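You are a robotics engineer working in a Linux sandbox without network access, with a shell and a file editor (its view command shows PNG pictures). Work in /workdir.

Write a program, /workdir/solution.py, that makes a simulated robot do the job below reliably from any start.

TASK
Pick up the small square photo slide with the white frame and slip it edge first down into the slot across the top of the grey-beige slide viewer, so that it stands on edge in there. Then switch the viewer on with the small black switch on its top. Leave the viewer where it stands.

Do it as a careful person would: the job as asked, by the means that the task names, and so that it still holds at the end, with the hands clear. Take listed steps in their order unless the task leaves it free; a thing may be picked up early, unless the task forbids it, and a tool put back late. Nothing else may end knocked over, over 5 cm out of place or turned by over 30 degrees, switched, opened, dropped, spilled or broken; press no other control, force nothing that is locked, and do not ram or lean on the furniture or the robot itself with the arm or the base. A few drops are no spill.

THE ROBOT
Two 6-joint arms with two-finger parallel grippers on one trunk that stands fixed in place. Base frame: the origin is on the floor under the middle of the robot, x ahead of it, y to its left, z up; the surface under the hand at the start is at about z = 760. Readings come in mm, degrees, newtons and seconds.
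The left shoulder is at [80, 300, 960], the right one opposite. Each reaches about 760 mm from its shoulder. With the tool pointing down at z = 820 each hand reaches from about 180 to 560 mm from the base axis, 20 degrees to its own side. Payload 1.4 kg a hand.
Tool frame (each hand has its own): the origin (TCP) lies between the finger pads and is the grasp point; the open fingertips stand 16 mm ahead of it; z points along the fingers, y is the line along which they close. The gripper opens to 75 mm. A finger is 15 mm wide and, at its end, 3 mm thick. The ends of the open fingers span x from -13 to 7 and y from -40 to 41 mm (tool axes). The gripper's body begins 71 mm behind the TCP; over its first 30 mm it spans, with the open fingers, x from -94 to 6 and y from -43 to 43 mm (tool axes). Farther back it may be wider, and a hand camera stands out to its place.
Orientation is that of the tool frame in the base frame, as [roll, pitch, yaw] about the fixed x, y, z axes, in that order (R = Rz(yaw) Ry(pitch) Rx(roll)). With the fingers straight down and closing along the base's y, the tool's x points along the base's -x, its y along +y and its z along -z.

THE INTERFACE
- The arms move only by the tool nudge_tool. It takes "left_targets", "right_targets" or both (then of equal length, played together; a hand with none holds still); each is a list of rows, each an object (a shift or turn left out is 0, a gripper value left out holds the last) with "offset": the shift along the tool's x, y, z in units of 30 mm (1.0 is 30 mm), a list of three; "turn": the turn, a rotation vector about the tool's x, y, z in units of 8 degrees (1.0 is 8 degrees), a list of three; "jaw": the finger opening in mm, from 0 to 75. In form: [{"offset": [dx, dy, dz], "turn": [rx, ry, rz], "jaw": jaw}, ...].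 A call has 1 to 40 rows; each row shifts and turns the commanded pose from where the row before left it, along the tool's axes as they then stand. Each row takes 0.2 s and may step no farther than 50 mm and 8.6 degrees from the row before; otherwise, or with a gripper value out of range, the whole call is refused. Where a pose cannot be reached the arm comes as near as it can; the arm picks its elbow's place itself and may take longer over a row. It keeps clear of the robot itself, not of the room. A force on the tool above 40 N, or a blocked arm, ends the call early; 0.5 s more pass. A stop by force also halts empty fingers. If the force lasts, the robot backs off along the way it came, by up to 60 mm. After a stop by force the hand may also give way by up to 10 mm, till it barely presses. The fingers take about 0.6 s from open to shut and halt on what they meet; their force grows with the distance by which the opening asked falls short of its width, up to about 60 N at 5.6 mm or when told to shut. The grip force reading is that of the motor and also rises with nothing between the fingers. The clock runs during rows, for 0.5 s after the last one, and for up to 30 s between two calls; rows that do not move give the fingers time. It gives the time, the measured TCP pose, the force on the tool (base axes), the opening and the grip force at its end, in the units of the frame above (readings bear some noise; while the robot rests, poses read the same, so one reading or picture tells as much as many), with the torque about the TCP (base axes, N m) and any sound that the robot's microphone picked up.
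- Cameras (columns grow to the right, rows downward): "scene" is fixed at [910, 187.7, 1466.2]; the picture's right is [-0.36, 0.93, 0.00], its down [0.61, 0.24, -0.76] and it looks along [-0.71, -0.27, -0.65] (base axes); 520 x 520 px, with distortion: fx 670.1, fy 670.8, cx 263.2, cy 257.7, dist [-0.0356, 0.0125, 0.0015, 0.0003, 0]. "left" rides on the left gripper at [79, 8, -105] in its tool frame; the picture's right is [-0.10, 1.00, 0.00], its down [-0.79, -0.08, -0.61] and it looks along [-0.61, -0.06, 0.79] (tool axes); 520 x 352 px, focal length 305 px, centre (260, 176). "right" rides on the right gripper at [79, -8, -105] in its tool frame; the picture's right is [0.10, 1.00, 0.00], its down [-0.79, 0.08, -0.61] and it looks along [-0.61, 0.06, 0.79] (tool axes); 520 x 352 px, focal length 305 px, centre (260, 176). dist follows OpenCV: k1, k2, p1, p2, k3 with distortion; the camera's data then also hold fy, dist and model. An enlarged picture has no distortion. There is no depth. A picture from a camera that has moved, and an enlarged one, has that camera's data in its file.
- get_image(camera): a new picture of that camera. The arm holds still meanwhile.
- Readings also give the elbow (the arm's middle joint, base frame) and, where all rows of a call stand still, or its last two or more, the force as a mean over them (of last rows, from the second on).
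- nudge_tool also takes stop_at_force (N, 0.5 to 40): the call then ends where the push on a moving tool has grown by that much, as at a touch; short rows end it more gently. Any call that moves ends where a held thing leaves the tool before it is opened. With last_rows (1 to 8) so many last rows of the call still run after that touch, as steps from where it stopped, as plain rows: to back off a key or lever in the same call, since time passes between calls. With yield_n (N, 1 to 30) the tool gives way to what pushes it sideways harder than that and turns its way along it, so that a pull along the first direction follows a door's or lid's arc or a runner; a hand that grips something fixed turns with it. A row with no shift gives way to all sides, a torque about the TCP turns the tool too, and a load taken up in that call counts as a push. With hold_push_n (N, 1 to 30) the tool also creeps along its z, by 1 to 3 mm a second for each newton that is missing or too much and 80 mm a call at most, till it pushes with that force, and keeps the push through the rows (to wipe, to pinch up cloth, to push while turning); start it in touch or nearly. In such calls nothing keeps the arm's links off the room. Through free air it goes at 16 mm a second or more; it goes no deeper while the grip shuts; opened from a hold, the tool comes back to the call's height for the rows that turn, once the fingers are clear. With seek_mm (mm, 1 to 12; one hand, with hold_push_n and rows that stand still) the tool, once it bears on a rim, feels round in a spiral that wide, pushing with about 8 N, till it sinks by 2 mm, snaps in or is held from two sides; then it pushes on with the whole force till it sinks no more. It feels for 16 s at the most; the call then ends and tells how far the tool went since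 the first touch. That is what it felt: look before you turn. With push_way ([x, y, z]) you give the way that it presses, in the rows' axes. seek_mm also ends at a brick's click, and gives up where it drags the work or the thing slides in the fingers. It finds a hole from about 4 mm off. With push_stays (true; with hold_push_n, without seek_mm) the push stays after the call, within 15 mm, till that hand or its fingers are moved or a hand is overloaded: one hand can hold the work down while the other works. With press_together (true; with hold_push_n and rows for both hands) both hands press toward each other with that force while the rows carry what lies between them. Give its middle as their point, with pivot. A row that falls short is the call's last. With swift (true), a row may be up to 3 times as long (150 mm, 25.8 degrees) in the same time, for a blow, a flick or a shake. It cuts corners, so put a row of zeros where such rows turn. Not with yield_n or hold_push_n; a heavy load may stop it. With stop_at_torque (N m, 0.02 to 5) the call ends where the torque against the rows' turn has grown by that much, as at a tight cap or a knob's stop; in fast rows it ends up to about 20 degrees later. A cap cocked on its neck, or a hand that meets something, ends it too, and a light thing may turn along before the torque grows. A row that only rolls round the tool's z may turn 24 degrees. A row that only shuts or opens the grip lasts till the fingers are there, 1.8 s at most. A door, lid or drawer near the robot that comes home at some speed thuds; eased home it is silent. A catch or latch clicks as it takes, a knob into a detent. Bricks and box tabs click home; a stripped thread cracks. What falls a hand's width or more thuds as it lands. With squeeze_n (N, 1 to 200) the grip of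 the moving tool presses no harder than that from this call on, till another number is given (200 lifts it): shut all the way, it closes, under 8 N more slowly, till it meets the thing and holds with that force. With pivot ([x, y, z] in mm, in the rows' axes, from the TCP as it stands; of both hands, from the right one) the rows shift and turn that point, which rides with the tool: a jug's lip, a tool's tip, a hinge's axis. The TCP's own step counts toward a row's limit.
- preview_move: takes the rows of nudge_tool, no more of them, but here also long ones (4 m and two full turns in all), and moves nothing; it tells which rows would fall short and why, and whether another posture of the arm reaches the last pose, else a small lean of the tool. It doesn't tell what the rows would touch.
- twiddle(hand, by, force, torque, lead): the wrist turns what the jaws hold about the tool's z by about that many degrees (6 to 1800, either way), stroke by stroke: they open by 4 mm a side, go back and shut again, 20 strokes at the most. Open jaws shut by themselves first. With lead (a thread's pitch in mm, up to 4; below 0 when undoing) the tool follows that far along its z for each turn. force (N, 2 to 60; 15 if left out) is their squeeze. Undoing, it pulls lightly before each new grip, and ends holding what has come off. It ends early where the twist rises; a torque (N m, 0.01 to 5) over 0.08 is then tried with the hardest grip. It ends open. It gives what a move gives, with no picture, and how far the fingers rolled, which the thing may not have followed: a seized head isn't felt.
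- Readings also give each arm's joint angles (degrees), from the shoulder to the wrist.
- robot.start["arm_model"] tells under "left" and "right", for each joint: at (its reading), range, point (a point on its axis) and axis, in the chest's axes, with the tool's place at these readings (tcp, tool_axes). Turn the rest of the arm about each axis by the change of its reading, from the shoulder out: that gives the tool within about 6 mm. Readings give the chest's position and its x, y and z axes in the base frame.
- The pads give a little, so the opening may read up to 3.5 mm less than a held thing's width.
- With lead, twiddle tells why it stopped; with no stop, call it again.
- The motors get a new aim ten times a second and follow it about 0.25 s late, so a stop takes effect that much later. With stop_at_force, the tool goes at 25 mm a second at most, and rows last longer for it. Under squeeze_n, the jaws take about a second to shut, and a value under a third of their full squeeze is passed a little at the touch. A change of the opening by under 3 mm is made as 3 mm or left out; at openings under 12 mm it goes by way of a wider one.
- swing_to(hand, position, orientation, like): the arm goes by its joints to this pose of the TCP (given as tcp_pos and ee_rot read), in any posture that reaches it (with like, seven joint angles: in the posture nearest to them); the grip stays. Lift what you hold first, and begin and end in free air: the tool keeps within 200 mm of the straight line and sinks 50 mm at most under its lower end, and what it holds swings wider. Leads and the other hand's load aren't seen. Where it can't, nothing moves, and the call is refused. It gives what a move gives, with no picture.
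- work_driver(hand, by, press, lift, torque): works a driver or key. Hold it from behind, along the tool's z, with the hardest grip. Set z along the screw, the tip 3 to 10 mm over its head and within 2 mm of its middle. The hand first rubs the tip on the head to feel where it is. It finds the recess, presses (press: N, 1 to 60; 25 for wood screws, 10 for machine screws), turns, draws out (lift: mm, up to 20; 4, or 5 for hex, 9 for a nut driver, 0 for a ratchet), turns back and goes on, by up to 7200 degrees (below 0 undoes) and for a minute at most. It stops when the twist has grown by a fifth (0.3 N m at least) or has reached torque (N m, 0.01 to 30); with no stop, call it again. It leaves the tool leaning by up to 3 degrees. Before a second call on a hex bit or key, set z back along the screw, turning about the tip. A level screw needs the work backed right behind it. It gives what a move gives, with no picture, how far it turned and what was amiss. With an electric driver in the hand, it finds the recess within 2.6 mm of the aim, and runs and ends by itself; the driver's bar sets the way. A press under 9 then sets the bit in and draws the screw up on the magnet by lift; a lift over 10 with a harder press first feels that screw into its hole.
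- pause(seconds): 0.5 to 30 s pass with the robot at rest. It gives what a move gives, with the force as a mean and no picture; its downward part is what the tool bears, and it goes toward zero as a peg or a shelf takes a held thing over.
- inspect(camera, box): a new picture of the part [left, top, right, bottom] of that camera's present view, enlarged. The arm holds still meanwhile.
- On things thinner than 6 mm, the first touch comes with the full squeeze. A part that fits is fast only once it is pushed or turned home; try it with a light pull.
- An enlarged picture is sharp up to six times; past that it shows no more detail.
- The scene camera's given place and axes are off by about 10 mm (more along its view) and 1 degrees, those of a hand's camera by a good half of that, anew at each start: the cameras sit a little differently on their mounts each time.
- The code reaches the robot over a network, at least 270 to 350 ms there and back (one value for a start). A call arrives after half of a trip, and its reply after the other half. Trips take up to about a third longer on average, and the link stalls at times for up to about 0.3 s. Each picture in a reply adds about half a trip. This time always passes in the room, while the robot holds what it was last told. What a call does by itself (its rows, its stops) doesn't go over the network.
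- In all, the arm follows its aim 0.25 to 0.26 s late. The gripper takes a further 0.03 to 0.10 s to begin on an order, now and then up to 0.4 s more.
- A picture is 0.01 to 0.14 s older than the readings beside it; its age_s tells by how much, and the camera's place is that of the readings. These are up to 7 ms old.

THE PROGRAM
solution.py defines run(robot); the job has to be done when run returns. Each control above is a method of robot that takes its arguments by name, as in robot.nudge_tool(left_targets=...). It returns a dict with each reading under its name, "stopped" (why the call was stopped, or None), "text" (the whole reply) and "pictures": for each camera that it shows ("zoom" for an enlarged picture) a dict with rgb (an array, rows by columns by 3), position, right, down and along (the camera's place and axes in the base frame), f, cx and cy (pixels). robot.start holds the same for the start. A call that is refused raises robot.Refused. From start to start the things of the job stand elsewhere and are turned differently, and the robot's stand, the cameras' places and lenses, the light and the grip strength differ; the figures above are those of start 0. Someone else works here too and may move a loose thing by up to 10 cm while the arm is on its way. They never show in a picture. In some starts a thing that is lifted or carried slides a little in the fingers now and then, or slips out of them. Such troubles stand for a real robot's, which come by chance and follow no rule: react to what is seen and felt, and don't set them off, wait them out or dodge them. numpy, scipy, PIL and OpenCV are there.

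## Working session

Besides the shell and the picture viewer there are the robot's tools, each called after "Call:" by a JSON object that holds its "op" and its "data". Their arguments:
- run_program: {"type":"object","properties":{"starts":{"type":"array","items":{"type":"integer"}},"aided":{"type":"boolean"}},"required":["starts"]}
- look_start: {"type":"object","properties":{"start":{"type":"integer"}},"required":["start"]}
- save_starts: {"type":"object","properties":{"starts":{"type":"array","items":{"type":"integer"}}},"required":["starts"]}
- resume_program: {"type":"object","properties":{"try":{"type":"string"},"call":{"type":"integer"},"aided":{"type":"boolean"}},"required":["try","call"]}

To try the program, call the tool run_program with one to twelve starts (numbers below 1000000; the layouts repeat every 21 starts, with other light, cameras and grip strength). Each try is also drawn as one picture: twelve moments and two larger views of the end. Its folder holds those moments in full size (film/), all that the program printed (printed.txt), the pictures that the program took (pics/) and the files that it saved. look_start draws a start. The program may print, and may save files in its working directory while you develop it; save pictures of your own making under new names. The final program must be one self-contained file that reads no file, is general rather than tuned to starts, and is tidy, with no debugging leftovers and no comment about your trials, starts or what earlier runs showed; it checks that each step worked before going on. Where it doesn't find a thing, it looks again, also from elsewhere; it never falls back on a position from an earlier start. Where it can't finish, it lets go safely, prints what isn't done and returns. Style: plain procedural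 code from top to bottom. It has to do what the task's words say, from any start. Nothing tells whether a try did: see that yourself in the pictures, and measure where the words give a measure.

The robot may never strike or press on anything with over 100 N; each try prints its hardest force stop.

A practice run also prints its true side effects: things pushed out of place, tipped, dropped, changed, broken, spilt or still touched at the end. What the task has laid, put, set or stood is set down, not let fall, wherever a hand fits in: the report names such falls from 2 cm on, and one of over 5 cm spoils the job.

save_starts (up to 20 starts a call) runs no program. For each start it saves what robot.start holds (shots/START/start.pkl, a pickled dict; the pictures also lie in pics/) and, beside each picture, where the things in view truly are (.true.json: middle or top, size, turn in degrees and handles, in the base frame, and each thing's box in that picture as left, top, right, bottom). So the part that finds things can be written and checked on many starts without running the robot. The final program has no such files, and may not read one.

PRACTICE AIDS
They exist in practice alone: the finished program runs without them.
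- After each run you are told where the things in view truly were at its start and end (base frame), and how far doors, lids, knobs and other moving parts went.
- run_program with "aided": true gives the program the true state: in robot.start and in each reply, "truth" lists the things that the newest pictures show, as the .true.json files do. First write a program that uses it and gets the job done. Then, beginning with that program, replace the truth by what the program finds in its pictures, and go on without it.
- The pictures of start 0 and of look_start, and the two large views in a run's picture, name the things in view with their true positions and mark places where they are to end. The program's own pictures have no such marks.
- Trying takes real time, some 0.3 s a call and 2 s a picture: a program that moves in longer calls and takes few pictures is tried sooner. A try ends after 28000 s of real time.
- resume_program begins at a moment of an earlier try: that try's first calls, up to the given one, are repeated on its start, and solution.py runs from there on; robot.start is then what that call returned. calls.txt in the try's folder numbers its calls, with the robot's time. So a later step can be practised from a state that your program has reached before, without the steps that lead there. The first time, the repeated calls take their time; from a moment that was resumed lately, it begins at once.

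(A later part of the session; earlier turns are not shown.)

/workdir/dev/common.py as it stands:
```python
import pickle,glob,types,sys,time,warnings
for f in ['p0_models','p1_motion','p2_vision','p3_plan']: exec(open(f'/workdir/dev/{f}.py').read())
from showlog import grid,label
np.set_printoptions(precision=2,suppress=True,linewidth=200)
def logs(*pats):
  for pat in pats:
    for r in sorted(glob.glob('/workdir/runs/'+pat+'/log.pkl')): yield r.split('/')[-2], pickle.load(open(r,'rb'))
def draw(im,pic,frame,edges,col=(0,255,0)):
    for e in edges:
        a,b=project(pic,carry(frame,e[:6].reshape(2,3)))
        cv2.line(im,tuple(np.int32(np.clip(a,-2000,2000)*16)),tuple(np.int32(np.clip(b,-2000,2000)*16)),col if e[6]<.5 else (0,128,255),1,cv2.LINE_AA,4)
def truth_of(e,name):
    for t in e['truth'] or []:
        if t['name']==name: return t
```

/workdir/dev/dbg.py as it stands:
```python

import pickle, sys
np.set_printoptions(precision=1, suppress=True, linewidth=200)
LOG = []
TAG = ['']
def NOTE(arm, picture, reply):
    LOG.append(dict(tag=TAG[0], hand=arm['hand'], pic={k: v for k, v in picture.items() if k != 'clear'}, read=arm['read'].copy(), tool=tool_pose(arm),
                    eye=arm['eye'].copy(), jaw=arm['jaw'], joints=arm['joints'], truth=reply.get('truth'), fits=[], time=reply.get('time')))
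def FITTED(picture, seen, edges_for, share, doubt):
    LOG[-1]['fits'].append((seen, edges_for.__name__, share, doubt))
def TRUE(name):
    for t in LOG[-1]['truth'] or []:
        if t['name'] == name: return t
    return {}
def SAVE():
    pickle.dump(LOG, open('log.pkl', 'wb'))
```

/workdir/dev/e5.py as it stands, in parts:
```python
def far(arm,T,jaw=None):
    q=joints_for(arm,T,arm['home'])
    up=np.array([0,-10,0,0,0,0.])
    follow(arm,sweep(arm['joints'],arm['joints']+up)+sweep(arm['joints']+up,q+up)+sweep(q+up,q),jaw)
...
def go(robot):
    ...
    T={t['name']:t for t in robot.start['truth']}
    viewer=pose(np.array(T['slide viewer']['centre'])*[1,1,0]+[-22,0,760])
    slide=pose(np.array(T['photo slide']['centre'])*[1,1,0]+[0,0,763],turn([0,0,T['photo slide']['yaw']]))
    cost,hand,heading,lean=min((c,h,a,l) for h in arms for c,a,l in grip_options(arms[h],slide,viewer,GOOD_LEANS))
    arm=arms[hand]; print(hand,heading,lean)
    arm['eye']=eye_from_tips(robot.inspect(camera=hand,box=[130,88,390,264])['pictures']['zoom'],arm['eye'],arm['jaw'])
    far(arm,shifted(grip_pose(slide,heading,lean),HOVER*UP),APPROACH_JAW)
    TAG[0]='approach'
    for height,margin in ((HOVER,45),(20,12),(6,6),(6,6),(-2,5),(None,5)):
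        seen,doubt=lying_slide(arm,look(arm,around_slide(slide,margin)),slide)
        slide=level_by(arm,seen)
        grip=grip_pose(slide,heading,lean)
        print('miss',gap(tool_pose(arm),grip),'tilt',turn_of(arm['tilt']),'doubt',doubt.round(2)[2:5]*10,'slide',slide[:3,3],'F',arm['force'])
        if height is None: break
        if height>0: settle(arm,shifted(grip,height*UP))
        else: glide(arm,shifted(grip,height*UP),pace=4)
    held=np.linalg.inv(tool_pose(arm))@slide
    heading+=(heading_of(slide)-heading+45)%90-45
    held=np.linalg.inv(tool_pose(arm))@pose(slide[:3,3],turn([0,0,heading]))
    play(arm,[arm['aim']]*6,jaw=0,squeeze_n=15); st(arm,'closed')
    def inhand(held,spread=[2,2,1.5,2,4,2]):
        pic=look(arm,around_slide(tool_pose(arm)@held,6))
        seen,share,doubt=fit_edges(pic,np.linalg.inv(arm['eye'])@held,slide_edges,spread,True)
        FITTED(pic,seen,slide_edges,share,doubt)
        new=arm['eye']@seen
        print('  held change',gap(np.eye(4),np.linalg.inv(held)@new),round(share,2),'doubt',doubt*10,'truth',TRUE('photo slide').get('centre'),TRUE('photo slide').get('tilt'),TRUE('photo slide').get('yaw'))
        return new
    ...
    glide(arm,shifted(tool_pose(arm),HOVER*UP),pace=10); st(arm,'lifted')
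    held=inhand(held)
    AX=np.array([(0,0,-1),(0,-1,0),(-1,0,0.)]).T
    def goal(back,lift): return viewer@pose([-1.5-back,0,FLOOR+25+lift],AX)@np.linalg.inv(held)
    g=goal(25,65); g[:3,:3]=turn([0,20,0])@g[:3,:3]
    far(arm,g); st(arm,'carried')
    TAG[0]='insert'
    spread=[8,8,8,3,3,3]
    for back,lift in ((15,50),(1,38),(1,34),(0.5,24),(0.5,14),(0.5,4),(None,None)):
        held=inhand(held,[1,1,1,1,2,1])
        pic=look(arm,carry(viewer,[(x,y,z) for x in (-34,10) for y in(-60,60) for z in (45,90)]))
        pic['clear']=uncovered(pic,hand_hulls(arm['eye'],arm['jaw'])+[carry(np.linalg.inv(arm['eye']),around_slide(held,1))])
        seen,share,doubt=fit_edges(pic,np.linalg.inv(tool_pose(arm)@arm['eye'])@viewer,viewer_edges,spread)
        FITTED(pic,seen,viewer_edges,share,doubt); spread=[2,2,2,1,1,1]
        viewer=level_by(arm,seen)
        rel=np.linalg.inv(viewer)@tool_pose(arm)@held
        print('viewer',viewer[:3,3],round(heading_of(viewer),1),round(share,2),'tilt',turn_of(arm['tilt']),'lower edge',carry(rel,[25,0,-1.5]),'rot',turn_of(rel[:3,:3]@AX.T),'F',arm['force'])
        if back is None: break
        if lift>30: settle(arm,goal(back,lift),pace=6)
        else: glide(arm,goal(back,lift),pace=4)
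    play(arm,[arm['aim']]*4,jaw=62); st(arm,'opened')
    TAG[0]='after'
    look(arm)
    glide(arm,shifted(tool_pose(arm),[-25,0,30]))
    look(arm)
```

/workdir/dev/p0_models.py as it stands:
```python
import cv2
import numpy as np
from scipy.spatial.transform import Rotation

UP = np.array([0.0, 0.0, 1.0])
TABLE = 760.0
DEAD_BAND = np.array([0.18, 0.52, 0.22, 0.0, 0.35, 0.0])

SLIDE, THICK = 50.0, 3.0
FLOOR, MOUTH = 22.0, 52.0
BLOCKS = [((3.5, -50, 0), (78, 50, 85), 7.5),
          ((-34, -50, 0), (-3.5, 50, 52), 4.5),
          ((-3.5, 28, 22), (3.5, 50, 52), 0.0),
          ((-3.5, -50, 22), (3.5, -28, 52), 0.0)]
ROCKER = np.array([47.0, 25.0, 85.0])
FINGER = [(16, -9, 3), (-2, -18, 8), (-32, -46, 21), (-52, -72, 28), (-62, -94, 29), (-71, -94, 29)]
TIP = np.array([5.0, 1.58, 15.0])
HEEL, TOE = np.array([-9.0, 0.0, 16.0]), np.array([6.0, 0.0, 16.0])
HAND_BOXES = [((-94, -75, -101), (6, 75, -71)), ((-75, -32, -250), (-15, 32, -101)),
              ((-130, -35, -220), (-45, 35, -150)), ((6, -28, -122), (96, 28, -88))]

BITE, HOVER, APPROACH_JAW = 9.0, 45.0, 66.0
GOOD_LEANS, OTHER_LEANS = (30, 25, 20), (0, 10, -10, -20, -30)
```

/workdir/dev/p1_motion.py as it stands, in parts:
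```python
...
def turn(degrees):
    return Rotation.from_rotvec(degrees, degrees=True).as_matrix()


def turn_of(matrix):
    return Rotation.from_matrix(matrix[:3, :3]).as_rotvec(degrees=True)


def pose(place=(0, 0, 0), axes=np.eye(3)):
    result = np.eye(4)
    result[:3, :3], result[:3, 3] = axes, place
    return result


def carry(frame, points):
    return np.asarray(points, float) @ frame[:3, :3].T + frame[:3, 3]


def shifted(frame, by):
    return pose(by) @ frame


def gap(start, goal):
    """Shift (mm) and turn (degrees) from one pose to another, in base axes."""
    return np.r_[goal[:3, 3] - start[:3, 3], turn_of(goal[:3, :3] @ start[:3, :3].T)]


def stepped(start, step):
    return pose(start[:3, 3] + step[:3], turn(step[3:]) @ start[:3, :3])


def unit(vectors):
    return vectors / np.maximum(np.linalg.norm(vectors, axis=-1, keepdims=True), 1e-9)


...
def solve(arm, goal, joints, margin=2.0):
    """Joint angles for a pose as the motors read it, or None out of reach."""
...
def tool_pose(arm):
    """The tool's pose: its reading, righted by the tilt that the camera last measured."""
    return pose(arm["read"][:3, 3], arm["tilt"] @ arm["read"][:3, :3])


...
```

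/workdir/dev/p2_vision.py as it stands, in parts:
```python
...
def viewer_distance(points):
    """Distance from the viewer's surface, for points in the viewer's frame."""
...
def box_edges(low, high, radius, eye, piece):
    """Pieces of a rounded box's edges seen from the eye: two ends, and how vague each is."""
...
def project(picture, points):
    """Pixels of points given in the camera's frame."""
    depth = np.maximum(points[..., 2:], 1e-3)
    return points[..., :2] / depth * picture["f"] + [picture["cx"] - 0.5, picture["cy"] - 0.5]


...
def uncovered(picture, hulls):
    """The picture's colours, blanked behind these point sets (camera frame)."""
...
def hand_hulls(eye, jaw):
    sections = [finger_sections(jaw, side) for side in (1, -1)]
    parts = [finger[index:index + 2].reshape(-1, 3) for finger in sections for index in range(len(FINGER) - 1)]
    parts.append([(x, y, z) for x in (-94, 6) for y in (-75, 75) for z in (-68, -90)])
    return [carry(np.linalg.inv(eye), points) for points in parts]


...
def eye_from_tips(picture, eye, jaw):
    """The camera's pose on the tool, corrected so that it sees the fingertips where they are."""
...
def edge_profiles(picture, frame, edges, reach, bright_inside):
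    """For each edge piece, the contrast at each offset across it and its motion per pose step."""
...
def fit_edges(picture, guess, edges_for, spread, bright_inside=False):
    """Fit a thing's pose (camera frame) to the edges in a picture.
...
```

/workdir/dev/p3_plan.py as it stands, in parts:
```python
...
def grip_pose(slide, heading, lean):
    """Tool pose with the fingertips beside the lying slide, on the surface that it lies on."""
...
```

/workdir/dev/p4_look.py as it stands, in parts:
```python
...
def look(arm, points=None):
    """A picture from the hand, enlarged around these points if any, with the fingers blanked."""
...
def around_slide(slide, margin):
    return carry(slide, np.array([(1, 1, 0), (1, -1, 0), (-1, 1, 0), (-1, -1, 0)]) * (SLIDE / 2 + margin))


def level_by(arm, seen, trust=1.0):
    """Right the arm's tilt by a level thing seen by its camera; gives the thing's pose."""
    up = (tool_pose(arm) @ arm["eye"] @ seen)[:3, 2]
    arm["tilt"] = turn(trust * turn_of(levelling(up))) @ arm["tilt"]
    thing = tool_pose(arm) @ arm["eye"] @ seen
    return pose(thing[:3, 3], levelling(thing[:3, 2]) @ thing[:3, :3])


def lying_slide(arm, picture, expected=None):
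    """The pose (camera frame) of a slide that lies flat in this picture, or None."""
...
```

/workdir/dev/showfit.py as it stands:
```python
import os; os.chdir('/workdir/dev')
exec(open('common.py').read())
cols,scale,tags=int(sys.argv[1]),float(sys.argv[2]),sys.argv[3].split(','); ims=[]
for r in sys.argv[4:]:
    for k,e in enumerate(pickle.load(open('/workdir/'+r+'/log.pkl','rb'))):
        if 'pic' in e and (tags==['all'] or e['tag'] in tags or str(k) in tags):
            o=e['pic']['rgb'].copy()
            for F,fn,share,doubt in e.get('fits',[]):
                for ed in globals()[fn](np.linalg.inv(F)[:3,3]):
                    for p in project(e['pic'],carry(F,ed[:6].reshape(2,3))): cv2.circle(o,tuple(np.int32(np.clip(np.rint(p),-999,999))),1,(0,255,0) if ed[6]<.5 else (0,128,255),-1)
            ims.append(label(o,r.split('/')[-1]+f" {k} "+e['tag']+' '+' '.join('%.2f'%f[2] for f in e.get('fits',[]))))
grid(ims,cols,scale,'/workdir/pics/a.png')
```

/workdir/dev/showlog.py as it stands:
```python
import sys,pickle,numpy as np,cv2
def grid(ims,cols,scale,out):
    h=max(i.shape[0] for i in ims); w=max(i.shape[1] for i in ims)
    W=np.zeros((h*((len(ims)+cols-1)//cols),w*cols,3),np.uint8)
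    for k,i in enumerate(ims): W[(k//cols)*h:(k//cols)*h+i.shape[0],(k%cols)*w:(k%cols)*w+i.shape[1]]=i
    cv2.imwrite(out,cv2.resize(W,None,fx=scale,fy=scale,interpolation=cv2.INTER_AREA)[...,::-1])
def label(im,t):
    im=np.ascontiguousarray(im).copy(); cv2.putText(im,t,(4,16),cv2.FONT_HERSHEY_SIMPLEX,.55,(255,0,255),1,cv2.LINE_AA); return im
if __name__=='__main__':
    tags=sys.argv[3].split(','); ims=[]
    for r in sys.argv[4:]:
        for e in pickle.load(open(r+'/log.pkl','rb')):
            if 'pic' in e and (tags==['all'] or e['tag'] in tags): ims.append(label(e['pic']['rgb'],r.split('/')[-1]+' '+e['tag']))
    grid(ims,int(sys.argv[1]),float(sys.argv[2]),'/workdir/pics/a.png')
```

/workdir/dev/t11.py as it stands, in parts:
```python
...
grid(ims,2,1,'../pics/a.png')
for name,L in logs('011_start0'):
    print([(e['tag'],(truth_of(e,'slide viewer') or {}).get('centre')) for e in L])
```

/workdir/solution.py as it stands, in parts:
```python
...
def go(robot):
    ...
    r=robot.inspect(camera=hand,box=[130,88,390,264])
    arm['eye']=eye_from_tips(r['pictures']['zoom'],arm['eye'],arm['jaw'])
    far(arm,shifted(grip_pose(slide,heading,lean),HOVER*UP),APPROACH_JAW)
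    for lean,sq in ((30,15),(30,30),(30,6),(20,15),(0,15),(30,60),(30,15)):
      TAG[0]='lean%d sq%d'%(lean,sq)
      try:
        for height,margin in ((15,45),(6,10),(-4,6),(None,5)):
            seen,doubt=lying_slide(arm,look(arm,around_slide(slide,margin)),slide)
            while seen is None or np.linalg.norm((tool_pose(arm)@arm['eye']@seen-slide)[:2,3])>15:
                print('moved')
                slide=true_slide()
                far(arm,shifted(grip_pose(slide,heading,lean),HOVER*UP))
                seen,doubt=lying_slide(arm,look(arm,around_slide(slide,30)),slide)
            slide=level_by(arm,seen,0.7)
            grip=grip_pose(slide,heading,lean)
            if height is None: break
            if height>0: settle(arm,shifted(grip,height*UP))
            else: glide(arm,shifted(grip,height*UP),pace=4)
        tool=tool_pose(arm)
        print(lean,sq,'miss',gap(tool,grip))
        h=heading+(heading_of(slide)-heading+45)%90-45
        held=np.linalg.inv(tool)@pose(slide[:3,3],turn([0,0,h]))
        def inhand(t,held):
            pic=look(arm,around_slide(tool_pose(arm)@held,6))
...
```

Call:
{"op": "run_program", "data": {"starts": [4], "aided": true}}

```text
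start 4: the program ran to its end; ended at 166 s after 146 calls; force stops 0; side effects: none; picture: runs/015_start4/film.png
truly, at the start (base frame, mm): photo slide middle [384.0, -172.0, 761.0], turned 122.0 degrees; slide viewer switch middle [469.0, 95.0, 849.0], turned to -0.0 degrees (shut 0.0, open 24.0); slide viewer middle [443.0, 70.0, 802.0], turned 90.0 degrees; battery tester button middle [620.0, 380.0, 784.0], slid to -0.0 (shut 0.0, open 2.0); rechargeable battery middle [630.0, 280.0, 767.0], turned -105.0 degrees; rechargeable battery middle [630.0, 320.0, 767.0], turned 90.0 degrees; battery tester middle [640.0, 400.0, 773.0], turned -90.0 degrees; money jar lid middle [699.0, -320.0, 898.0], turned to -0.0 degrees (shut 0.0, open 110.0); coin middle [638.0, -446.0, 761.0], turned -30.0 degrees; tin of metal polish middle [410.0, -590.0, 771.0], turned -90.0 degrees; counting money jar middle [705.0, -320.0, 830.0], turned -90.0 degrees; coin middle [671.0, -410.0, 761.0], turned -30.0 degrees; money jar zero button middle [730.0, -320.0, 909.0], slid to -0.0 (shut 0.0, open 2.0); music box middle [630.0, -630.0, 795.0], turned -90.0 degrees
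truly, at the end (base frame, mm): photo slide middle [395.0, -164.0, 761.0], turned 123.0 degrees; slide viewer switch middle [469.0, 95.0, 849.0], turned to -0.0 degrees (shut 0.0, open 24.0); slide viewer middle [443.0, 70.0, 802.0], turned 90.0 degrees; battery tester button middle [620.0, 380.0, 784.0], slid to -0.0 (shut 0.0, open 2.0); rechargeable battery middle [630.0, 320.0, 767.0], turned 90.0 degrees; rechargeable battery middle [630.0, 280.0, 767.0], turned -105.0 degrees; battery tester middle [640.0, 400.0, 773.0], turned -90.0 degrees; counting money jar middle [705.0, -320.0, 830.0], turned -90.0 degrees; money jar lid middle [699.0, -320.0, 898.0], turned to -0.0 degrees (shut 0.0, open 110.0); coin middle [671.0, -410.0, 761.0], turned -30.0 degrees; coin middle [638.0, -446.0, 761.0], turned -30.0 degrees; money jar zero button middle [730.0, -320.0, 909.0], slid to -0.0 (shut 0.0, open 2.0); tin of metal polish middle [410.0, -590.0, 771.0], turned -90.0 degrees
truly, parts that move: slide viewer switch turns from 0 (shut) to 24 (open) degrees: -0 at the start, -0 to -0 on the way, -0 at the end; battery tester button slides from 0 (shut) to 2 (open) mm: -0 at the start, -0 to -0 on the way, -0 at the end; money jar lid turns from 0 (shut) to 110 (open) degrees: -0 at the start, -0 to -0 on the way, -0 at the end; money jar zero button slides from 0 (shut) to 2 (open) mm: -0 at the start, -0 to -0 on the way, -0 at the end
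right 122.0 30
30 15 miss [ 0.5 -0.6 -0.3  0.6  0.3 -0.2]
    shut jaw 49.4 gf 16.1 change [ 0.3 -0.1  0.1  0.5 -0.9  0.2] 1.0 z 762.0 tilt 0 
    up10 jaw 49.4 gf 16.2 change [-0.  -0.   0.1  0.5 -0.5  0.1] 1.0 z 768.0 tilt 0 
    up30 jaw 49.4 gf 16.4 change [-0.  -0.   0.1  0.1  0.   0. ] 0.93 z 785.0 tilt 0 
30 30 miss [ 0.7  0.8 -0.4  0.5  0.   0.3]
    shut jaw 48.9 gf 28.6 change [ 0.8  0.8  0.1  0.6 -1.5  0. ] 0.93 z 762.0 tilt 0 
    up10 jaw 48.9 gf 27.8 change [-0.  -0.1 -0.1  0.9 -1.1  0.2] 1.0 z 764.0 tilt 0 
    up30 jaw 48.9 gf 28.2 change [-0.  -0.1  0.1  0.5 -0.2  0.1] 0.93 z 784.0 tilt 0 
30 6 miss [ 0.1 -1.1 -0.3  0.8  0.7 -0.1]
    shut jaw 49.4 gf 7.9 change [ 0.9 -0.9 -0.5  1.8 -3.1  0.5] 1.0 z 762.0 tilt 0 
    up10 jaw 49.4 gf 8.9 change [-0.  -0.   0.2  0.3 -0.1  0. ] 1.0 z 767.0 tilt 0 
    up30 jaw 49.4 gf 8.2 change [-0.  -0.1 -0.   0.7 -0.4  0.1] 0.93 z 787.0 tilt 0 
20 15 miss [-0.8 -0.5  0.  -0.1  0.2 -0. ]
    shut jaw 49.1 gf 15.2 change [ 0.2 -1.1  0.1  0.   0.3  0.5] 1.0 z 762.0 tilt 0 
    up10 jaw 49.1 gf 15.9 change [ 0.  -0.   0.1 -0.   0.1  0. ] 1.0 z 765.0 tilt 0 
    up30 jaw 49.1 gf 15.5 change [ 0.  -0.   0.1  0.7 -0.3 -0. ] 0.93 z 785.0 tilt 0 
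0 15 miss [ 0.4 -0.8 -0.   0.  -0.2  0.1]
    shut jaw 49.1 gf 16.2 change [ 0.1 -0.2  0.   0.1  0.4 -0. ] 0.92 z 762.0 tilt 0 
    up10 jaw 49.1 gf 16.0 change [-0. -0.  0.  0. -0. -0.] 0.92 z 767.0 tilt 0 
    up30 jaw 49.1 gf 16.1 change [ 0.  -0.  -0.   0.1  0.  -0. ] 0.92 z 786.0 tilt 0 
30 60 miss [-1.4  0.6 -0.1  0.5  0.7  0.1]
    shut jaw 48.6 gf 59.9 change [-0.5 -1.3 -0.7  1.7 -3.1  0.4] 1.0 z 762.0 tilt 0 
    up10 jaw 48.6 gf 59.6 change [-0.  -0.   0.1  0.4 -0.4  0. ] 1.0 z 765.0 tilt 0 
    up30 jaw 48.6 gf 59.8 change [ 0.   0.1  0.3 -0.7  1.3 -0.1] 0.93 z 784.0 tilt 1 
30 15 miss [ 0.7 -1.4 -0.2  0.5  0.8  0.1]
    shut jaw 49.4 gf 11.6 change [ 0.5 -0.3 -0.2 -0.2  0.1  0.6] 0.93 z 762.0 tilt 0 
    up10 jaw 49.4 gf 11.1 change [-0.   0.  -0.   0.4 -0.7  0.1] 1.0 z 766.0 tilt 0 
    up30 jaw 49.4 gf 11.5 change [-0.  -0.   0.1  0.2  0.   0. ] 0.93 z 784.0 tilt 0
```

```bash
cd /workdir/dev; python3 - <<'EOF'
s=open('e5.py').read()
s=s.replace('''        slide=level_by(arm,seen)
        grip''','''        while seen is None or np.linalg.norm((tool_pose(arm)@arm['eye']@seen-slide)[:2,3])>15:
            print('moved')
            t=[t for t in robot.get_image(camera='scene')['truth']+robot.get_image(camera=hand)['truth'] if t['name']=='photo slide'][0]
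            slide=pose(np.array(t['centre'])*[1,1,0]+[0,0,761.5],turn([0,0,t['yaw']]))
            far(arm,shifted(grip_pose(slide,heading,lean),HOVER*UP))
            seen,doubt=lying_slide(arm,look(arm,around_slide(slide,30)),slide)
        slide=level_by(arm,seen,.7)
        grip''')
s=s.replace("((HOVER,45),(20,12),(6,6),(6,6),(-2,5),(None,5))","((20,45),(6,12),(-4,6),(None,5))")
s=s.replace("        print('miss',gap(tool_pose(arm),grip),'tilt',turn_of(arm['tilt']),'doubt',doubt.round(2)[2:5]*10,'slide',slide[:3,3],'F',arm['force'])\n","")
s=s.replace("pose([-1.5-back,0","pose([-back,0").replace("carry(rel,[25,0,-1.5])","carry(rel,[25,0,0])").replace("(0.5,14),(0.5,4)","(0.5,14),(0.5,7)")
s=s.replace("'doubt',doubt*10,","")
open('e5.py','w').write(s)
EOF
cat p0_models.py p1_motion.py p2_vision.py p3_plan.py p4_look.py dbg.py e5.py > ../solution.py
```

```text
(no output)
```

Call:
{"op": "run_program", "data": {"starts": [4,18], "aided": true}}

```text
start 4: the program ran to its end; ended at 53 s after 49 calls; force stops 0; side effects: none; picture: runs/016_start4/film.png
truly, at the start (base frame, mm): photo slide middle [384.0, -172.0, 761.0], turned 122.0 degrees; slide viewer switch middle [469.0, 95.0, 849.0], turned to -0.0 degrees (shut 0.0, open 24.0); slide viewer middle [443.0, 70.0, 802.0], turned 90.0 degrees; battery tester button middle [620.0, 380.0, 784.0], slid to -0.0 (shut 0.0, open 2.0); rechargeable battery middle [630.0, 280.0, 767.0], turned -105.0 degrees; rechargeable battery middle [630.0, 320.0, 767.0], turned 90.0 degrees; battery tester middle [640.0, 400.0, 773.0], turned -90.0 degrees; money jar lid middle [699.0, -320.0, 898.0], turned to -0.0 degrees (shut 0.0, open 110.0); coin middle [638.0, -446.0, 761.0], turned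 -30.0 degrees; tin of metal polish middle [410.0, -590.0, 771.0], turned -90.0 degrees; counting money jar middle [705.0, -320.0, 830.0], turned -90.0 degrees; coin middle [671.0, -410.0, 761.0], turned -30.0 degrees; money jar zero button middle [730.0, -320.0, 909.0], slid to -0.0 (shut 0.0, open 2.0); music box middle [630.0, -630.0, 795.0], turned -90.0 degrees
truly, at the end (base frame, mm): photo slide middle [431.0, 69.0, 807.0], turned 3.0 degrees; slide viewer slot top [432.0, 70.0, 782.0], turned 92.0 degrees; slide viewer switch middle [480.0, 96.0, 849.0], turned to -0.0 degrees (shut 0.0, open 24.0); slide viewer middle [455.0, 70.0, 802.0], turned 92.0 degrees; battery tester button middle [620.0, 380.0, 784.0], slid to -0.0 (shut 0.0, open 2.0); rechargeable battery middle [630.0, 280.0, 767.0], turned -105.0 degrees; rechargeable battery middle [630.0, 320.0, 767.0], turned 90.0 degrees; battery tester middle [640.0, 400.0, 773.0], turned -90.0 degrees
truly, parts that move: slide viewer switch turns from 0 (shut) to 24 (open) degrees: -0 at the start, -0 to -0 on the way, -0 at the end; battery tester button slides from 0 (shut) to 2 (open) mm: -0 at the start, -0 to -0 on the way, -0 at the end; money jar lid turns from 0 (shut) to 110 (open) degrees: -0 at the start, -0 to -0 on the way, -0 at the end; money jar zero button slides from 0 (shut) to 2 (open) mm: -0 at the start, -0 to -0 on the way, -0 at the end
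right 122.0 30
closed jaw 48.9 gf 16.0 F [-3.4  0.   2.9] stopped None
  held change [ 0.2 -0.6 -0.2  0.1 -1.1  0.5] 1.0 truth [384.0, -171.0, 761.0] 0 122.0
lifted jaw 48.9 gf 15.3 F [ 0.4  0.3 -2.2] stopped None
  held change [-0.  -0.1  0.1  0.6 -0.3  0.1] 0.93 truth [383.0, -172.0, 800.0] 0 122.0
carried jaw 49.1 gf 13.1 F [-1.   0.7  1.7] stopped None
  held change [ 0.1  0.2  1.  -0.7  1.3 -0.2] 0.86 truth [391.0, 65.0, 870.0] 71 -178.0
viewer [418.8  76.3 761.1] -1.2 0.82 tilt [-1.5  1.   0. ] lower edge [-38.5  -5.8  88.7] rot [-0.1 20.   1.7] F [-1.   0.7  1.7]
  held change [ 0.   0.   0.2 -0.3  0.9 -0. ] 0.86 truth [407.0, 71.0, 853.0] 92 -20.0
viewer [422.   75.3 762.7] 1.3 0.81 tilt [-2.9 -0.9 -0. ] lower edge [-16.    1.5  70.4] rot [-1.2 -3.  -2.1] F [ 0.6  3.  -1.2]
  held change [ 0.   0.  -0.  -0.1  0.4  0. ] 1.0 truth [421.0, 70.0, 844.0] 88 166.0
viewer [425.4  74.2 761.9] 0.4 0.8 tilt [-2.5 -2.9 -0.1] lower edge [-3.5  0.7 61.5] rot [ 0.1 -2.1  0.8] F [-2.  -1.7  1. ]
  held change [ 0.  -0.   0.1  0.1 -0.1  0. ] 1.0 truth [425.0, 70.0, 839.0] 86 175.0
viewer [427.3  73.9 762.1] 0.3 0.81 tilt [-2.2 -2.9 -0.1] lower edge [-2.3  0.7 56.3] rot [ 0.4  0.1 -0. ] F [-1.2 -1.   1.2]
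  held change [ 2.   0.1 -0.1  0.2 -0.4 -0.3] 0.64 truth [426.0, 68.0, 827.0] 86 -177.0
viewer [429.5  74.1 761.3] 0.4 0.7 tilt [-2.2 -4.5 -0.1] lower edge [-2.5 -1.6 43.3] rot [ 0.  -0.8 -0.5] F [-1.7 -1.1  0.8]
  held change [-2.  -0.  -0.   0.   0.6  0.2] 0.5 truth [429.0, 70.0, 820.0] 85 -178.0
viewer [432.2  74.4 761.9] 0.8 0.69 tilt [-2.2 -4.2 -0.1] lower edge [-2.7  0.3 38.2] rot [-0.  -0.5 -0.5] F [-1.7 -0.2  1.1]
  held change [ 0.1 -0.1  0.2 -0.  -0.1 -0. ] 0.36 truth [432.0, 70.0, 811.0] 85 -176.0
viewer [428.3  71.4 762.6] 2.2 0.69 tilt [-2.3 -3.9 -0.1] lower edge [ 3.9  3.2 28.8] rot [-0.3  0.1 -1.4] F [-1.9 -0.7  1.6]
opened jaw 62.1 gf 0.0 F [-1.  -0.2  1.5] stopped None

start 18: the program ran to its end; ended at 57 s after 50 calls; force stops 0; side effects: none; picture: runs/016_start18/film.png
truly, at the start (base frame, mm): photo slide middle [376.0, 10.0, 761.0], turned 31.0 degrees; slide viewer switch middle [519.0, 45.0, 849.0], turned to -0.0 degrees (shut 0.0, open 24.0); battery tester button middle [670.0, 330.0, 784.0], slid to -0.0 (shut 0.0, open 2.0); rechargeable battery middle [680.0, 270.0, 767.0], turned 90.0 degrees; slide viewer middle [493.0, 20.0, 802.0], turned 90.0 degrees; rechargeable battery middle [680.0, 230.0, 767.0], turned -105.0 degrees; battery tester middle [690.0, 350.0, 773.0], turned -90.0 degrees; lantern crank middle [480.0, 710.0, 794.0], turned to 0.0 degrees (shut 0.0, open 360.0)
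truly, at the end (base frame, mm): photo slide middle [485.0, 17.0, 807.0], turned -89.0 degrees; slide viewer slot top [487.0, 20.0, 782.0], turned 91.0 degrees; slide viewer switch middle [534.0, 46.0, 849.0], turned to -0.0 degrees (shut 0.0, open 24.0); slide viewer middle [509.0, 20.0, 802.0], turned 91.0 degrees; battery tester button middle [670.0, 330.0, 784.0], slid to -0.0 (shut 0.0, open 2.0); rechargeable battery middle [680.0, 270.0, 767.0], turned 90.0 degrees; rechargeable battery middle [680.0, 230.0, 767.0], turned -105.0 degrees; battery tester middle [690.0, 350.0, 773.0], turned -90.0 degrees; lantern crank middle [480.0, 710.0, 794.0], turned to 0.0 degrees (shut 0.0, open 360.0)
truly, parts that move: slide viewer switch turns from 0 (shut) to 24 (open) degrees: -0 at the start, -0 to -0 on the way, -0 at the end; battery tester button slides from 0 (shut) to 2 (open) mm: -0 at the start, -0 to -0 on the way, -0 at the end; lantern crank turns from 0 (shut) to 360 (open) degrees: 0 at the start, 0 to 0 on the way, 0 at the end
right 301.0 30
closed jaw 49.0 gf 13.2 F [-2.8 -5.1  2.2] stopped None
  held change [ 0.3 -0.7  0.3 -1.7  2.1 -0.7] 1.0 truth [378.0, 8.0, 762.0] 0 31.0
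lifted jaw 49.0 gf 13.7 F [-1.1 -0.8 -1.9] stopped None
  held change [-0.   0.1  0.4  0.3  0.2 -0. ] 1.0 truth [378.0, 7.0, 797.0] 1 31.0
carried jaw 49.0 gf 13.1 F [-2.5 -3.6  0.7] stopped None
  held change [-0.2 -0.1  1.   1.2 -0.1  0.2] 1.0 truth [431.0, 20.0, 868.0] 65 -93.0
viewer [477.5  24.5 763.5] 2.7 0.88 tilt [ 2.6  1.  -0. ] lower edge [-52.9   1.1  87.2] rot [ 2.2 22.6 -2.7] F [-2.5 -3.6  0.7]
  held change [-0.  -0.   0.  -0.1  0.2  0.1] 0.93 truth [463.0, 21.0, 852.0] 88 -89.0
viewer [476.2  23.4 765.3] 2.4 0.73 tilt [ 3.1  0.  -0. ] lower edge [-12.9   1.3  69.8] rot [ 0.2 -1.3  0.5] F [ 1.8  0.2 -1.2]
  held change [ 0.  -0.  -0.1  0.1 -0.6  0. ] 0.86 truth [474.0, 22.0, 842.0] 86 -89.0
viewer [479.4  21.8 765.1] 1.9 0.8 tilt [ 3.4 -2.   0. ] lower edge [-2.5  2.5 60.2] rot [ 0.2 -1.4  0.3] F [-3.  -2.9  0.5]
  held change [-0.   0.  -0.   0.1 -0.5 -0. ] 0.86 truth [475.0, 20.0, 838.0] 84 -89.0
viewer [481.8  21.4 765.2] 2.3 0.83 tilt [ 3.4 -2.4  0.1] lower edge [-3.6  0.7 56.2] rot [ 0.1  0.2 -0.3] F [-1.8  0.2 -0.2]
  held change [-0.   0.  -0.1  0.  -0.3 -0. ] 0.64 truth [478.0, 19.0, 829.0] 84 -89.0
viewer [485.1  21.8 764.8] 2.1 0.74 tilt [ 3.5 -3.8  0.1] lower edge [-3.8 -0.6 47. ] rot [ 0.2 -0.8  0. ] F [0.5 3.7 1.3]
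  held change [-0.1  0.  -0.4  0.1  0.3 -0.1] 0.5 truth [480.0, 18.0, 815.0] 85 -89.0
viewer [488.5  21.9 765.7] 2.1 0.81 tilt [ 3.6 -6.6  0.2] lower edge [-2.7 -1.6 33.8] rot [-0.4 -3.1 -0.2] F [-3.4 -3.5  0.5]
  held change [-0.1  0.  -0.3  0.1  0.2  0. ] 0.43 truth [487.0, 20.0, 814.0] 85 -89.0
viewer [484.4  24.7 765.7] 1.2 0.58 tilt [ 3.7 -5.2  0.1] lower edge [ 5.7 -2.3 31.2] rot [0.2 0.8 1. ] F [-4.6 -4.9  0.9]
opened jaw 62.1 gf 0.1 F [-2.5 -1.6  0.1] stopped None
```

```bash
cd /workdir; python3 dev/showfit.py 4 0.95 6,7,8,9,10,11,12,13,14,15,16,17,18,19,20,21 runs/016_start4
```

```text
(no output)
```

View /workdir/pics/a.png

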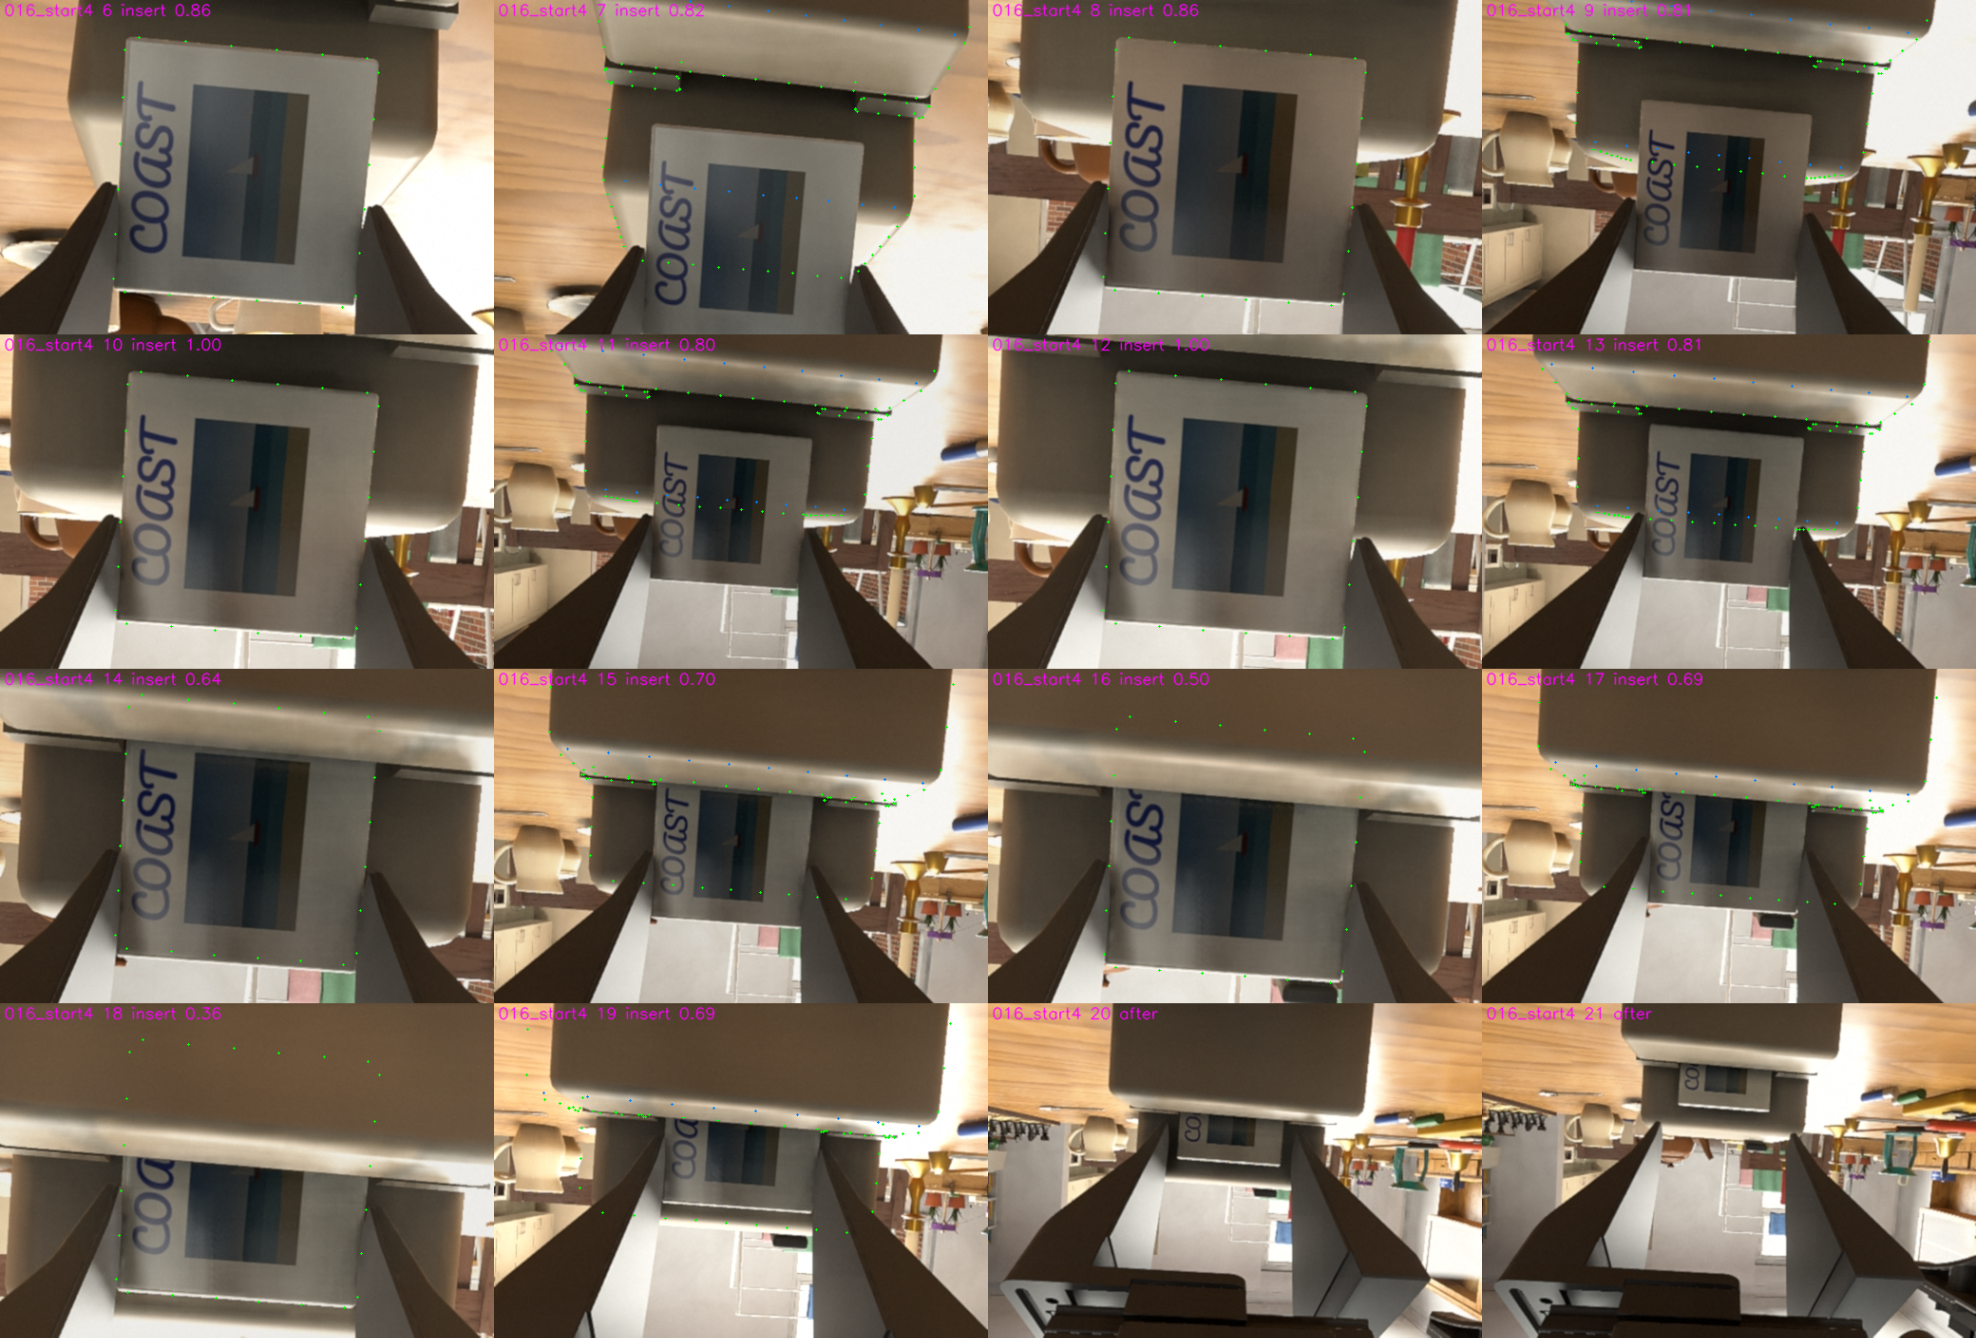

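```bash
cd /workdir/dev; cat > t13.py <<'EOF'
exec(open('common.py').read())
for name,L in logs(*sys.argv[1:]):
    print(name)
    for k,e in enumerate(L):
        if e['tag'] in('insert',) and e['fits']:
            F,fn,share,d=e['fits'][-1]
            if fn=='slide_edges': S=e['eye']@F; continue
            rel=np.linalg.inv(e['eye']@F)@S
            s,v=truth_of(e,'photo slide'),truth_of(e,'slide viewer')
            print(k,'est centre',rel[:3,3],'true',np.array(s['centre'])-np.array(v['centre'])*[1,1,0]+[22,0,-760],'tilt',s['tilt'],'est lean',round(np.degrees(rel[0,0]),1),'viewer',v['centre'],'read',e['read'][:3,3])
EOF
python3 t13.py '016*'
```

```text
016_start18
7 est centre [-43.26  -0.05 110.28] true [-40.   0. 108.] tilt 65 est lean -22.0 viewer [493.0, 20.0, 802.0] read [426.9  21.8 895.6]
9 est centre [-13.47   1.17  94.8 ] true [-8.  1. 92.] tilt 88 est lean 1.3 viewer [493.0, 20.0, 802.0] read [447.2  23.1 877.1]
11 est centre [-3.14  2.44 85.17] true [ 1.  2. 82.] tilt 86 est lean 1.4 viewer [495.0, 20.0, 802.0] read [460.3  23.3 867. ]
13 est centre [-3.48  0.68 81.17] true [ 1.  0. 78.] tilt 84 est lean -0.2 viewer [496.0, 20.0, 802.0] read [462.7  21.2 863.4]
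15 est centre [-4.15 -0.63 71.95] true [ 0. -1. 68.] tilt 84 est lean 0.8 viewer [500.0, 20.0, 802.0] read [465.   20.3 853.4]
17 est centre [-4.04 -1.38 58.78] true [-1. -2. 55.] tilt 85 est lean 3.1 viewer [503.0, 20.0, 802.0] read [467.5  19.8 840.5]
19 est centre [ 6.08 -2.43 56.25] true [ 0.  0. 54.] tilt 85 est lean -0.8 viewer [509.0, 20.0, 802.0] read [474.4  21.6 839.1]
016_start4
7 est centre [-29.92  -5.65 112.2 ] true [-30.  -5. 110.] tilt 71 est lean -19.6 viewer [443.0, 70.0, 802.0] read [379.2  70.9 893.7]
9 est centre [-17.29   1.98  95.4 ] true [-14.   1.  93.] tilt 92 est lean 3.0 viewer [443.0, 70.0, 802.0] read [388.4  77.3 873.4]
11 est centre [-4.4   0.68 86.46] true [ 0.  0. 84.] tilt 88 est lean 2.1 viewer [443.0, 70.0, 802.0] read [405.   74.4 864.1]
13 est centre [-2.21  0.54 81.27] true [ 1.  0. 79.] tilt 86 est lean -0.1 viewer [446.0, 70.0, 802.0] read [409.7  74.1 859.6]
15 est centre [-2.86 -1.63 68.28] true [ 0. -2. 67.] tilt 86 est lean 0.8 viewer [448.0, 70.0, 802.0] read [410.9  72.4 847.5]
17 est centre [-2.89  0.33 63.23] true [ 0.  0. 60.] tilt 85 est lean 0.5 viewer [451.0, 70.0, 802.0] read [413.8  74.4 841.3]
19 est centre [ 3.98  3.34 53.82] true [-1.  0. 51.] tilt 85 est lean -0.1 viewer [455.0, 70.0, 802.0] read [416.9  74.5 832.8]
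```

```bash
cd /workdir/dev; cat > t14.py <<'EOF'
exec(open('common.py').read())
P0=dict(rf=7.5,rr=4.5,wall=3.5,near=3.5,pw0=3.5,pw1=3.5,pin=28,pout=50,ptop=52,rtop=52,rw=50,top=85,back=34,front=78)
def blocks(P): return [((P['wall'],-50,0),(P['front'],50,P['top']),P['rf']),((-P['back'],-P['rw'],0),(-P['near'],P['rw'],P['rtop']),P['rr']),((-P['pw0'],P['pin'],22),(P['pw1'],P['pout'],P['ptop']),0.),((-P['pw0'],-P['pout'],22),(P['pw1'],-P['pin'],P['ptop']),0.)]
def alledges(P,eye): return np.array([e for b in blocks(P) for e in box_edges(*b,eye,11.3)])
def visible(P,eye):
    global BLOCKS; BLOCKS=blocks(P)
    edges=alledges(P,eye); m=(edges[:,:3]+edges[:,3:6])/2; edges[m[:,2]<5,6]=1.5
    s=m[:,None]+unit(eye-m)[:,None]*np.geomspace(.7,130,45)[:,None]
    return edges,viewer_distance(s).min(axis=1)>-.15
D=[]
for name,L in logs('008*','011*'):
    eye={e['hand']:eye_from_tips(e['pic'],e['eye'],e['jaw']) for e in L if e['tag']=='tips'}
    tr=truth_of(L[0],'slide viewer')
    if tr is None or name=='011_start0': continue
    V=pose(np.array(tr['centre'])*[1,1,0]+[-22,0,760]); prev=None
    for k,e in enumerate(L):
        if e['tag'] in('v25','v45','v60','v60z'):
            pic=e['pic']; cam=e['read']@eye['right']
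            pic['clear']=uncovered(pic,hand_hulls(eye['right'],e['jaw']))
            F,share,sd=fit_edges(pic,np.linalg.inv(cam)@(V if prev is None else prev),viewer_edges,[7,7,7,3,3,3] if prev is None else [3,3,3,.7,.5,1])
            prev=cam@F
            if share>.75: D.append([name,e['tag'],pic,F])
print(len(D))
P=dict(P0); names=list(P)
for it in range(4):
    H=np.eye(len(names))/1.5**2; g=-np.array([P[n]-P0[n] for n in names])/1.5**2
    rs=[]
    for d in D:
        name,tag,pic,F=d
        ef=lambda eye:(lambda e,v:e[v])(*visible(P,eye))
        F,share,sd=fit_edges(pic,F,ef,[.5,.5,.5,.3,.3,.3]); d[3]=F
        eye=np.linalg.inv(F)[:3,3]; E,v=visible(P,eye); E=E[v]; reach=3
        c,slope=edge_profiles(pic,F,E,reach,False)
        px=project(pic,carry(F,E[:,:6].reshape(-1,2,3))); n=unit(px[:,1]-px[:,0])[:,::-1]*[1,-1]
        J=[]
        for nm in names:
            Q=dict(P); Q[nm]+=.01; E2=alledges(Q,eye)
            if len(E2)!=len(v): J.append(np.zeros(len(E))); continue
            p2=project(pic,carry(F,E2[v][:,:6].reshape(-1,2,3))); J.append(((p2-px).mean(1)*n).sum(1)/.01)
        J=np.array(J).T; ok=np.isfinite(c).all(1)&(E[:,6]<1); c,slope,J=c[ok],slope[ok],J[ok]
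        pk=np.argmax(c[:,1:-1],1)+1; b,a,af=[c[np.arange(len(pk)),pk+s] for s in(-1,0,1)]
        miss=pk-reach+np.clip((af-b)/np.maximum(2*(2*a-b-af),1e-6),-1,1)
        w=1/(.35**2+(6/(a+.1))**2+miss**2/2); rs.append(np.median(np.abs(miss)))
        A=slope.T@(slope*w[:,None]); B=slope.T@(J*w[:,None])
        H+=J.T@(J*w[:,None])-B.T@np.linalg.solve(A,B); g+=J.T@(w*miss)-B.T@np.linalg.solve(A,slope.T@(w*miss))
    st=np.linalg.solve(H,g)
    for nm,s in zip(names,st): P[nm]+=1.3*s
    print(round(np.mean(rs),3),{k:round(float(v),2) for k,v in P.items()})
print(dict(zip(names,np.sqrt(np.diag(np.linalg.inv(H))).round(2).tolist())))
EOF
python3 t14.py
```

```text
53
0.421 {'rf': 6.1, 'rr': 3.39, 'wall': 4.39, 'near': 4.72, 'pw0': 4.87, 'pw1': 3.14, 'pin': 28.16, 'pout': 50.3, 'ptop': 51.64, 'rtop': 51.7, 'rw': 49.98, 'top': 85.7, 'back': 34.76, 'front': 80.82}
0.229 {'rf': 7.47, 'rr': 2.9, 'wall': 3.29, 'near': 4.0, 'pw0': 4.74, 'pw1': 3.75, 'pin': 28.2, 'pout': 50.3, 'ptop': 51.3, 'rtop': 51.01, 'rw': 50.15, 'top': 86.76, 'back': 33.99, 'front': 79.69}
0.194 {'rf': 7.35, 'rr': 4.98, 'wall': 3.27, 'near': 4.65, 'pw0': 5.51, 'pw1': 3.23, 'pin': 28.1, 'pout': 50.09, 'ptop': 51.19, 'rtop': 50.92, 'rw': 50.02, 'top': 86.53, 'back': 33.77, 'front': 81.42}
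0.413 {'rf': 7.63, 'rr': 2.82, 'wall': 3.01, 'near': 3.56, 'pw0': 4.64, 'pw1': 3.85, 'pin': 28.19, 'pout': 50.34, 'ptop': 51.3, 'rtop': 50.92, 'rw': 49.66, 'top': 86.95, 'back': 35.33, 'front': 80.68}
{'rf': 0.15, 'rr': 0.35, 'wall': 0.63, 'near': 0.65, 'pw0': 0.63, 'pw1': 0.62, 'pin': 0.04, 'pout': 0.07, 'ptop': 0.87, 'rtop': 0.87, 'rw': 0.15, 'top': 0.87, 'back': 0.65, 'front': 0.72}
```

```bash
cd /workdir/dev; python3 - <<'EOF'
s=open('t14.py').read()
s=s.replace("P0=dict(rf=7.5,rr=4.5,wall=3.5,near=3.5,pw0=3.5,pw1=3.5,pin=28,pout=50,ptop=52,rtop=52,rw=50,top=85,back=34,front=78)","P0=dict(rf=7.5,rr=4,wall=4,near=4,pw=4,pin=28,pout=50,ptop=50,rtop=50,rw=50,back=34,front=78,base=0.)")
s=s.replace("P['top']","85").replace("P['pw0']","P['pw']").replace("P['pw1']","P['pw']").replace("-P['rw'],0)","-P['rw'],P['base'])")
s=s.replace("D=[]\n","D=[]; BLOCKS=blocks(P0)\n")
s=s.replace("        F,share,sd=fit_edges(pic,F,ef,[.5,.5,.5,.3,.3,.3]); d[3]=F\n","")
s=s.replace("&(E[:,6]<1)","&((E[:,6]<1)|(E[:,6]==1.5))")
s=s.replace("        H+=J.T","        A=A+np.eye(6)*.1; d[3]=F@stepped(np.eye(4),np.linalg.solve(A,slope.T@(w*miss))); d[4:]=[np.linalg.solve(A,B)]\n        H+=J.T")
s=s.replace("P[nm]+=1.3*s","P[nm]+=s\n    for d in D: d[3]=d[3]@stepped(np.eye(4),-d[4]@st)").replace("range(4)","range(12)").replace("    print(round(np.mean","    if it%3==2: print(round(np.mean")
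open('t14.py','w').write(s)
EOF
python3 t14.py
```

```text
54Traceback (most recent call last):
  File "/workdir/dev/t14.py", line 29, in <module>
    name,tag,pic,F=d
    ^^^^^^^^^^^^^^
ValueError: too many values to unpack (expected 4)
```

```bash
cd /workdir/dev; sed -i 's/name,tag,pic,F=d$/name,tag,pic,F=d[:4]/' t14.py; python3 t14.py
```

```text
54
0.136 {'rf': 7.73, 'rr': 3.22, 'wall': 3.74, 'near': 3.31, 'pw': 4.25, 'pin': 28.14, 'pout': 50.18, 'ptop': 49.5, 'rtop': 49.22, 'rw': 50.21, 'back': 33.43, 'front': 80.27, 'base': -0.83}
0.137 {'rf': 7.57, 'rr': 3.35, 'wall': 4.38, 'near': 2.72, 'pw': 5.23, 'pin': 28.22, 'pout': 50.24, 'ptop': 49.39, 'rtop': 49.28, 'rw': 50.27, 'back': 32.9, 'front': 81.7, 'base': -0.82}
0.126 {'rf': 7.45, 'rr': 3.44, 'wall': 4.65, 'near': 3.04, 'pw': 5.58, 'pin': 28.3, 'pout': 50.09, 'ptop': 49.36, 'rtop': 49.5, 'rw': 50.15, 'back': 33.09, 'front': 82.47, 'base': -0.5}
0.132 {'rf': 7.65, 'rr': 3.65, 'wall': 3.97, 'near': 3.6, 'pw': 5.97, 'pin': 28.29, 'pout': 50.11, 'ptop': 49.23, 'rtop': 49.51, 'rw': 50.2, 'back': 33.69, 'front': 81.4, 'base': -0.72}
{'rf': 0.13, 'rr': 0.23, 'wall': 0.37, 'near': 0.41, 'pw': 0.4, 'pin': 0.04, 'pout': 0.06, 'ptop': 0.07, 'rtop': 0.08, 'rw': 0.1, 'back': 0.39, 'front': 0.49, 'base': 0.3}
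```

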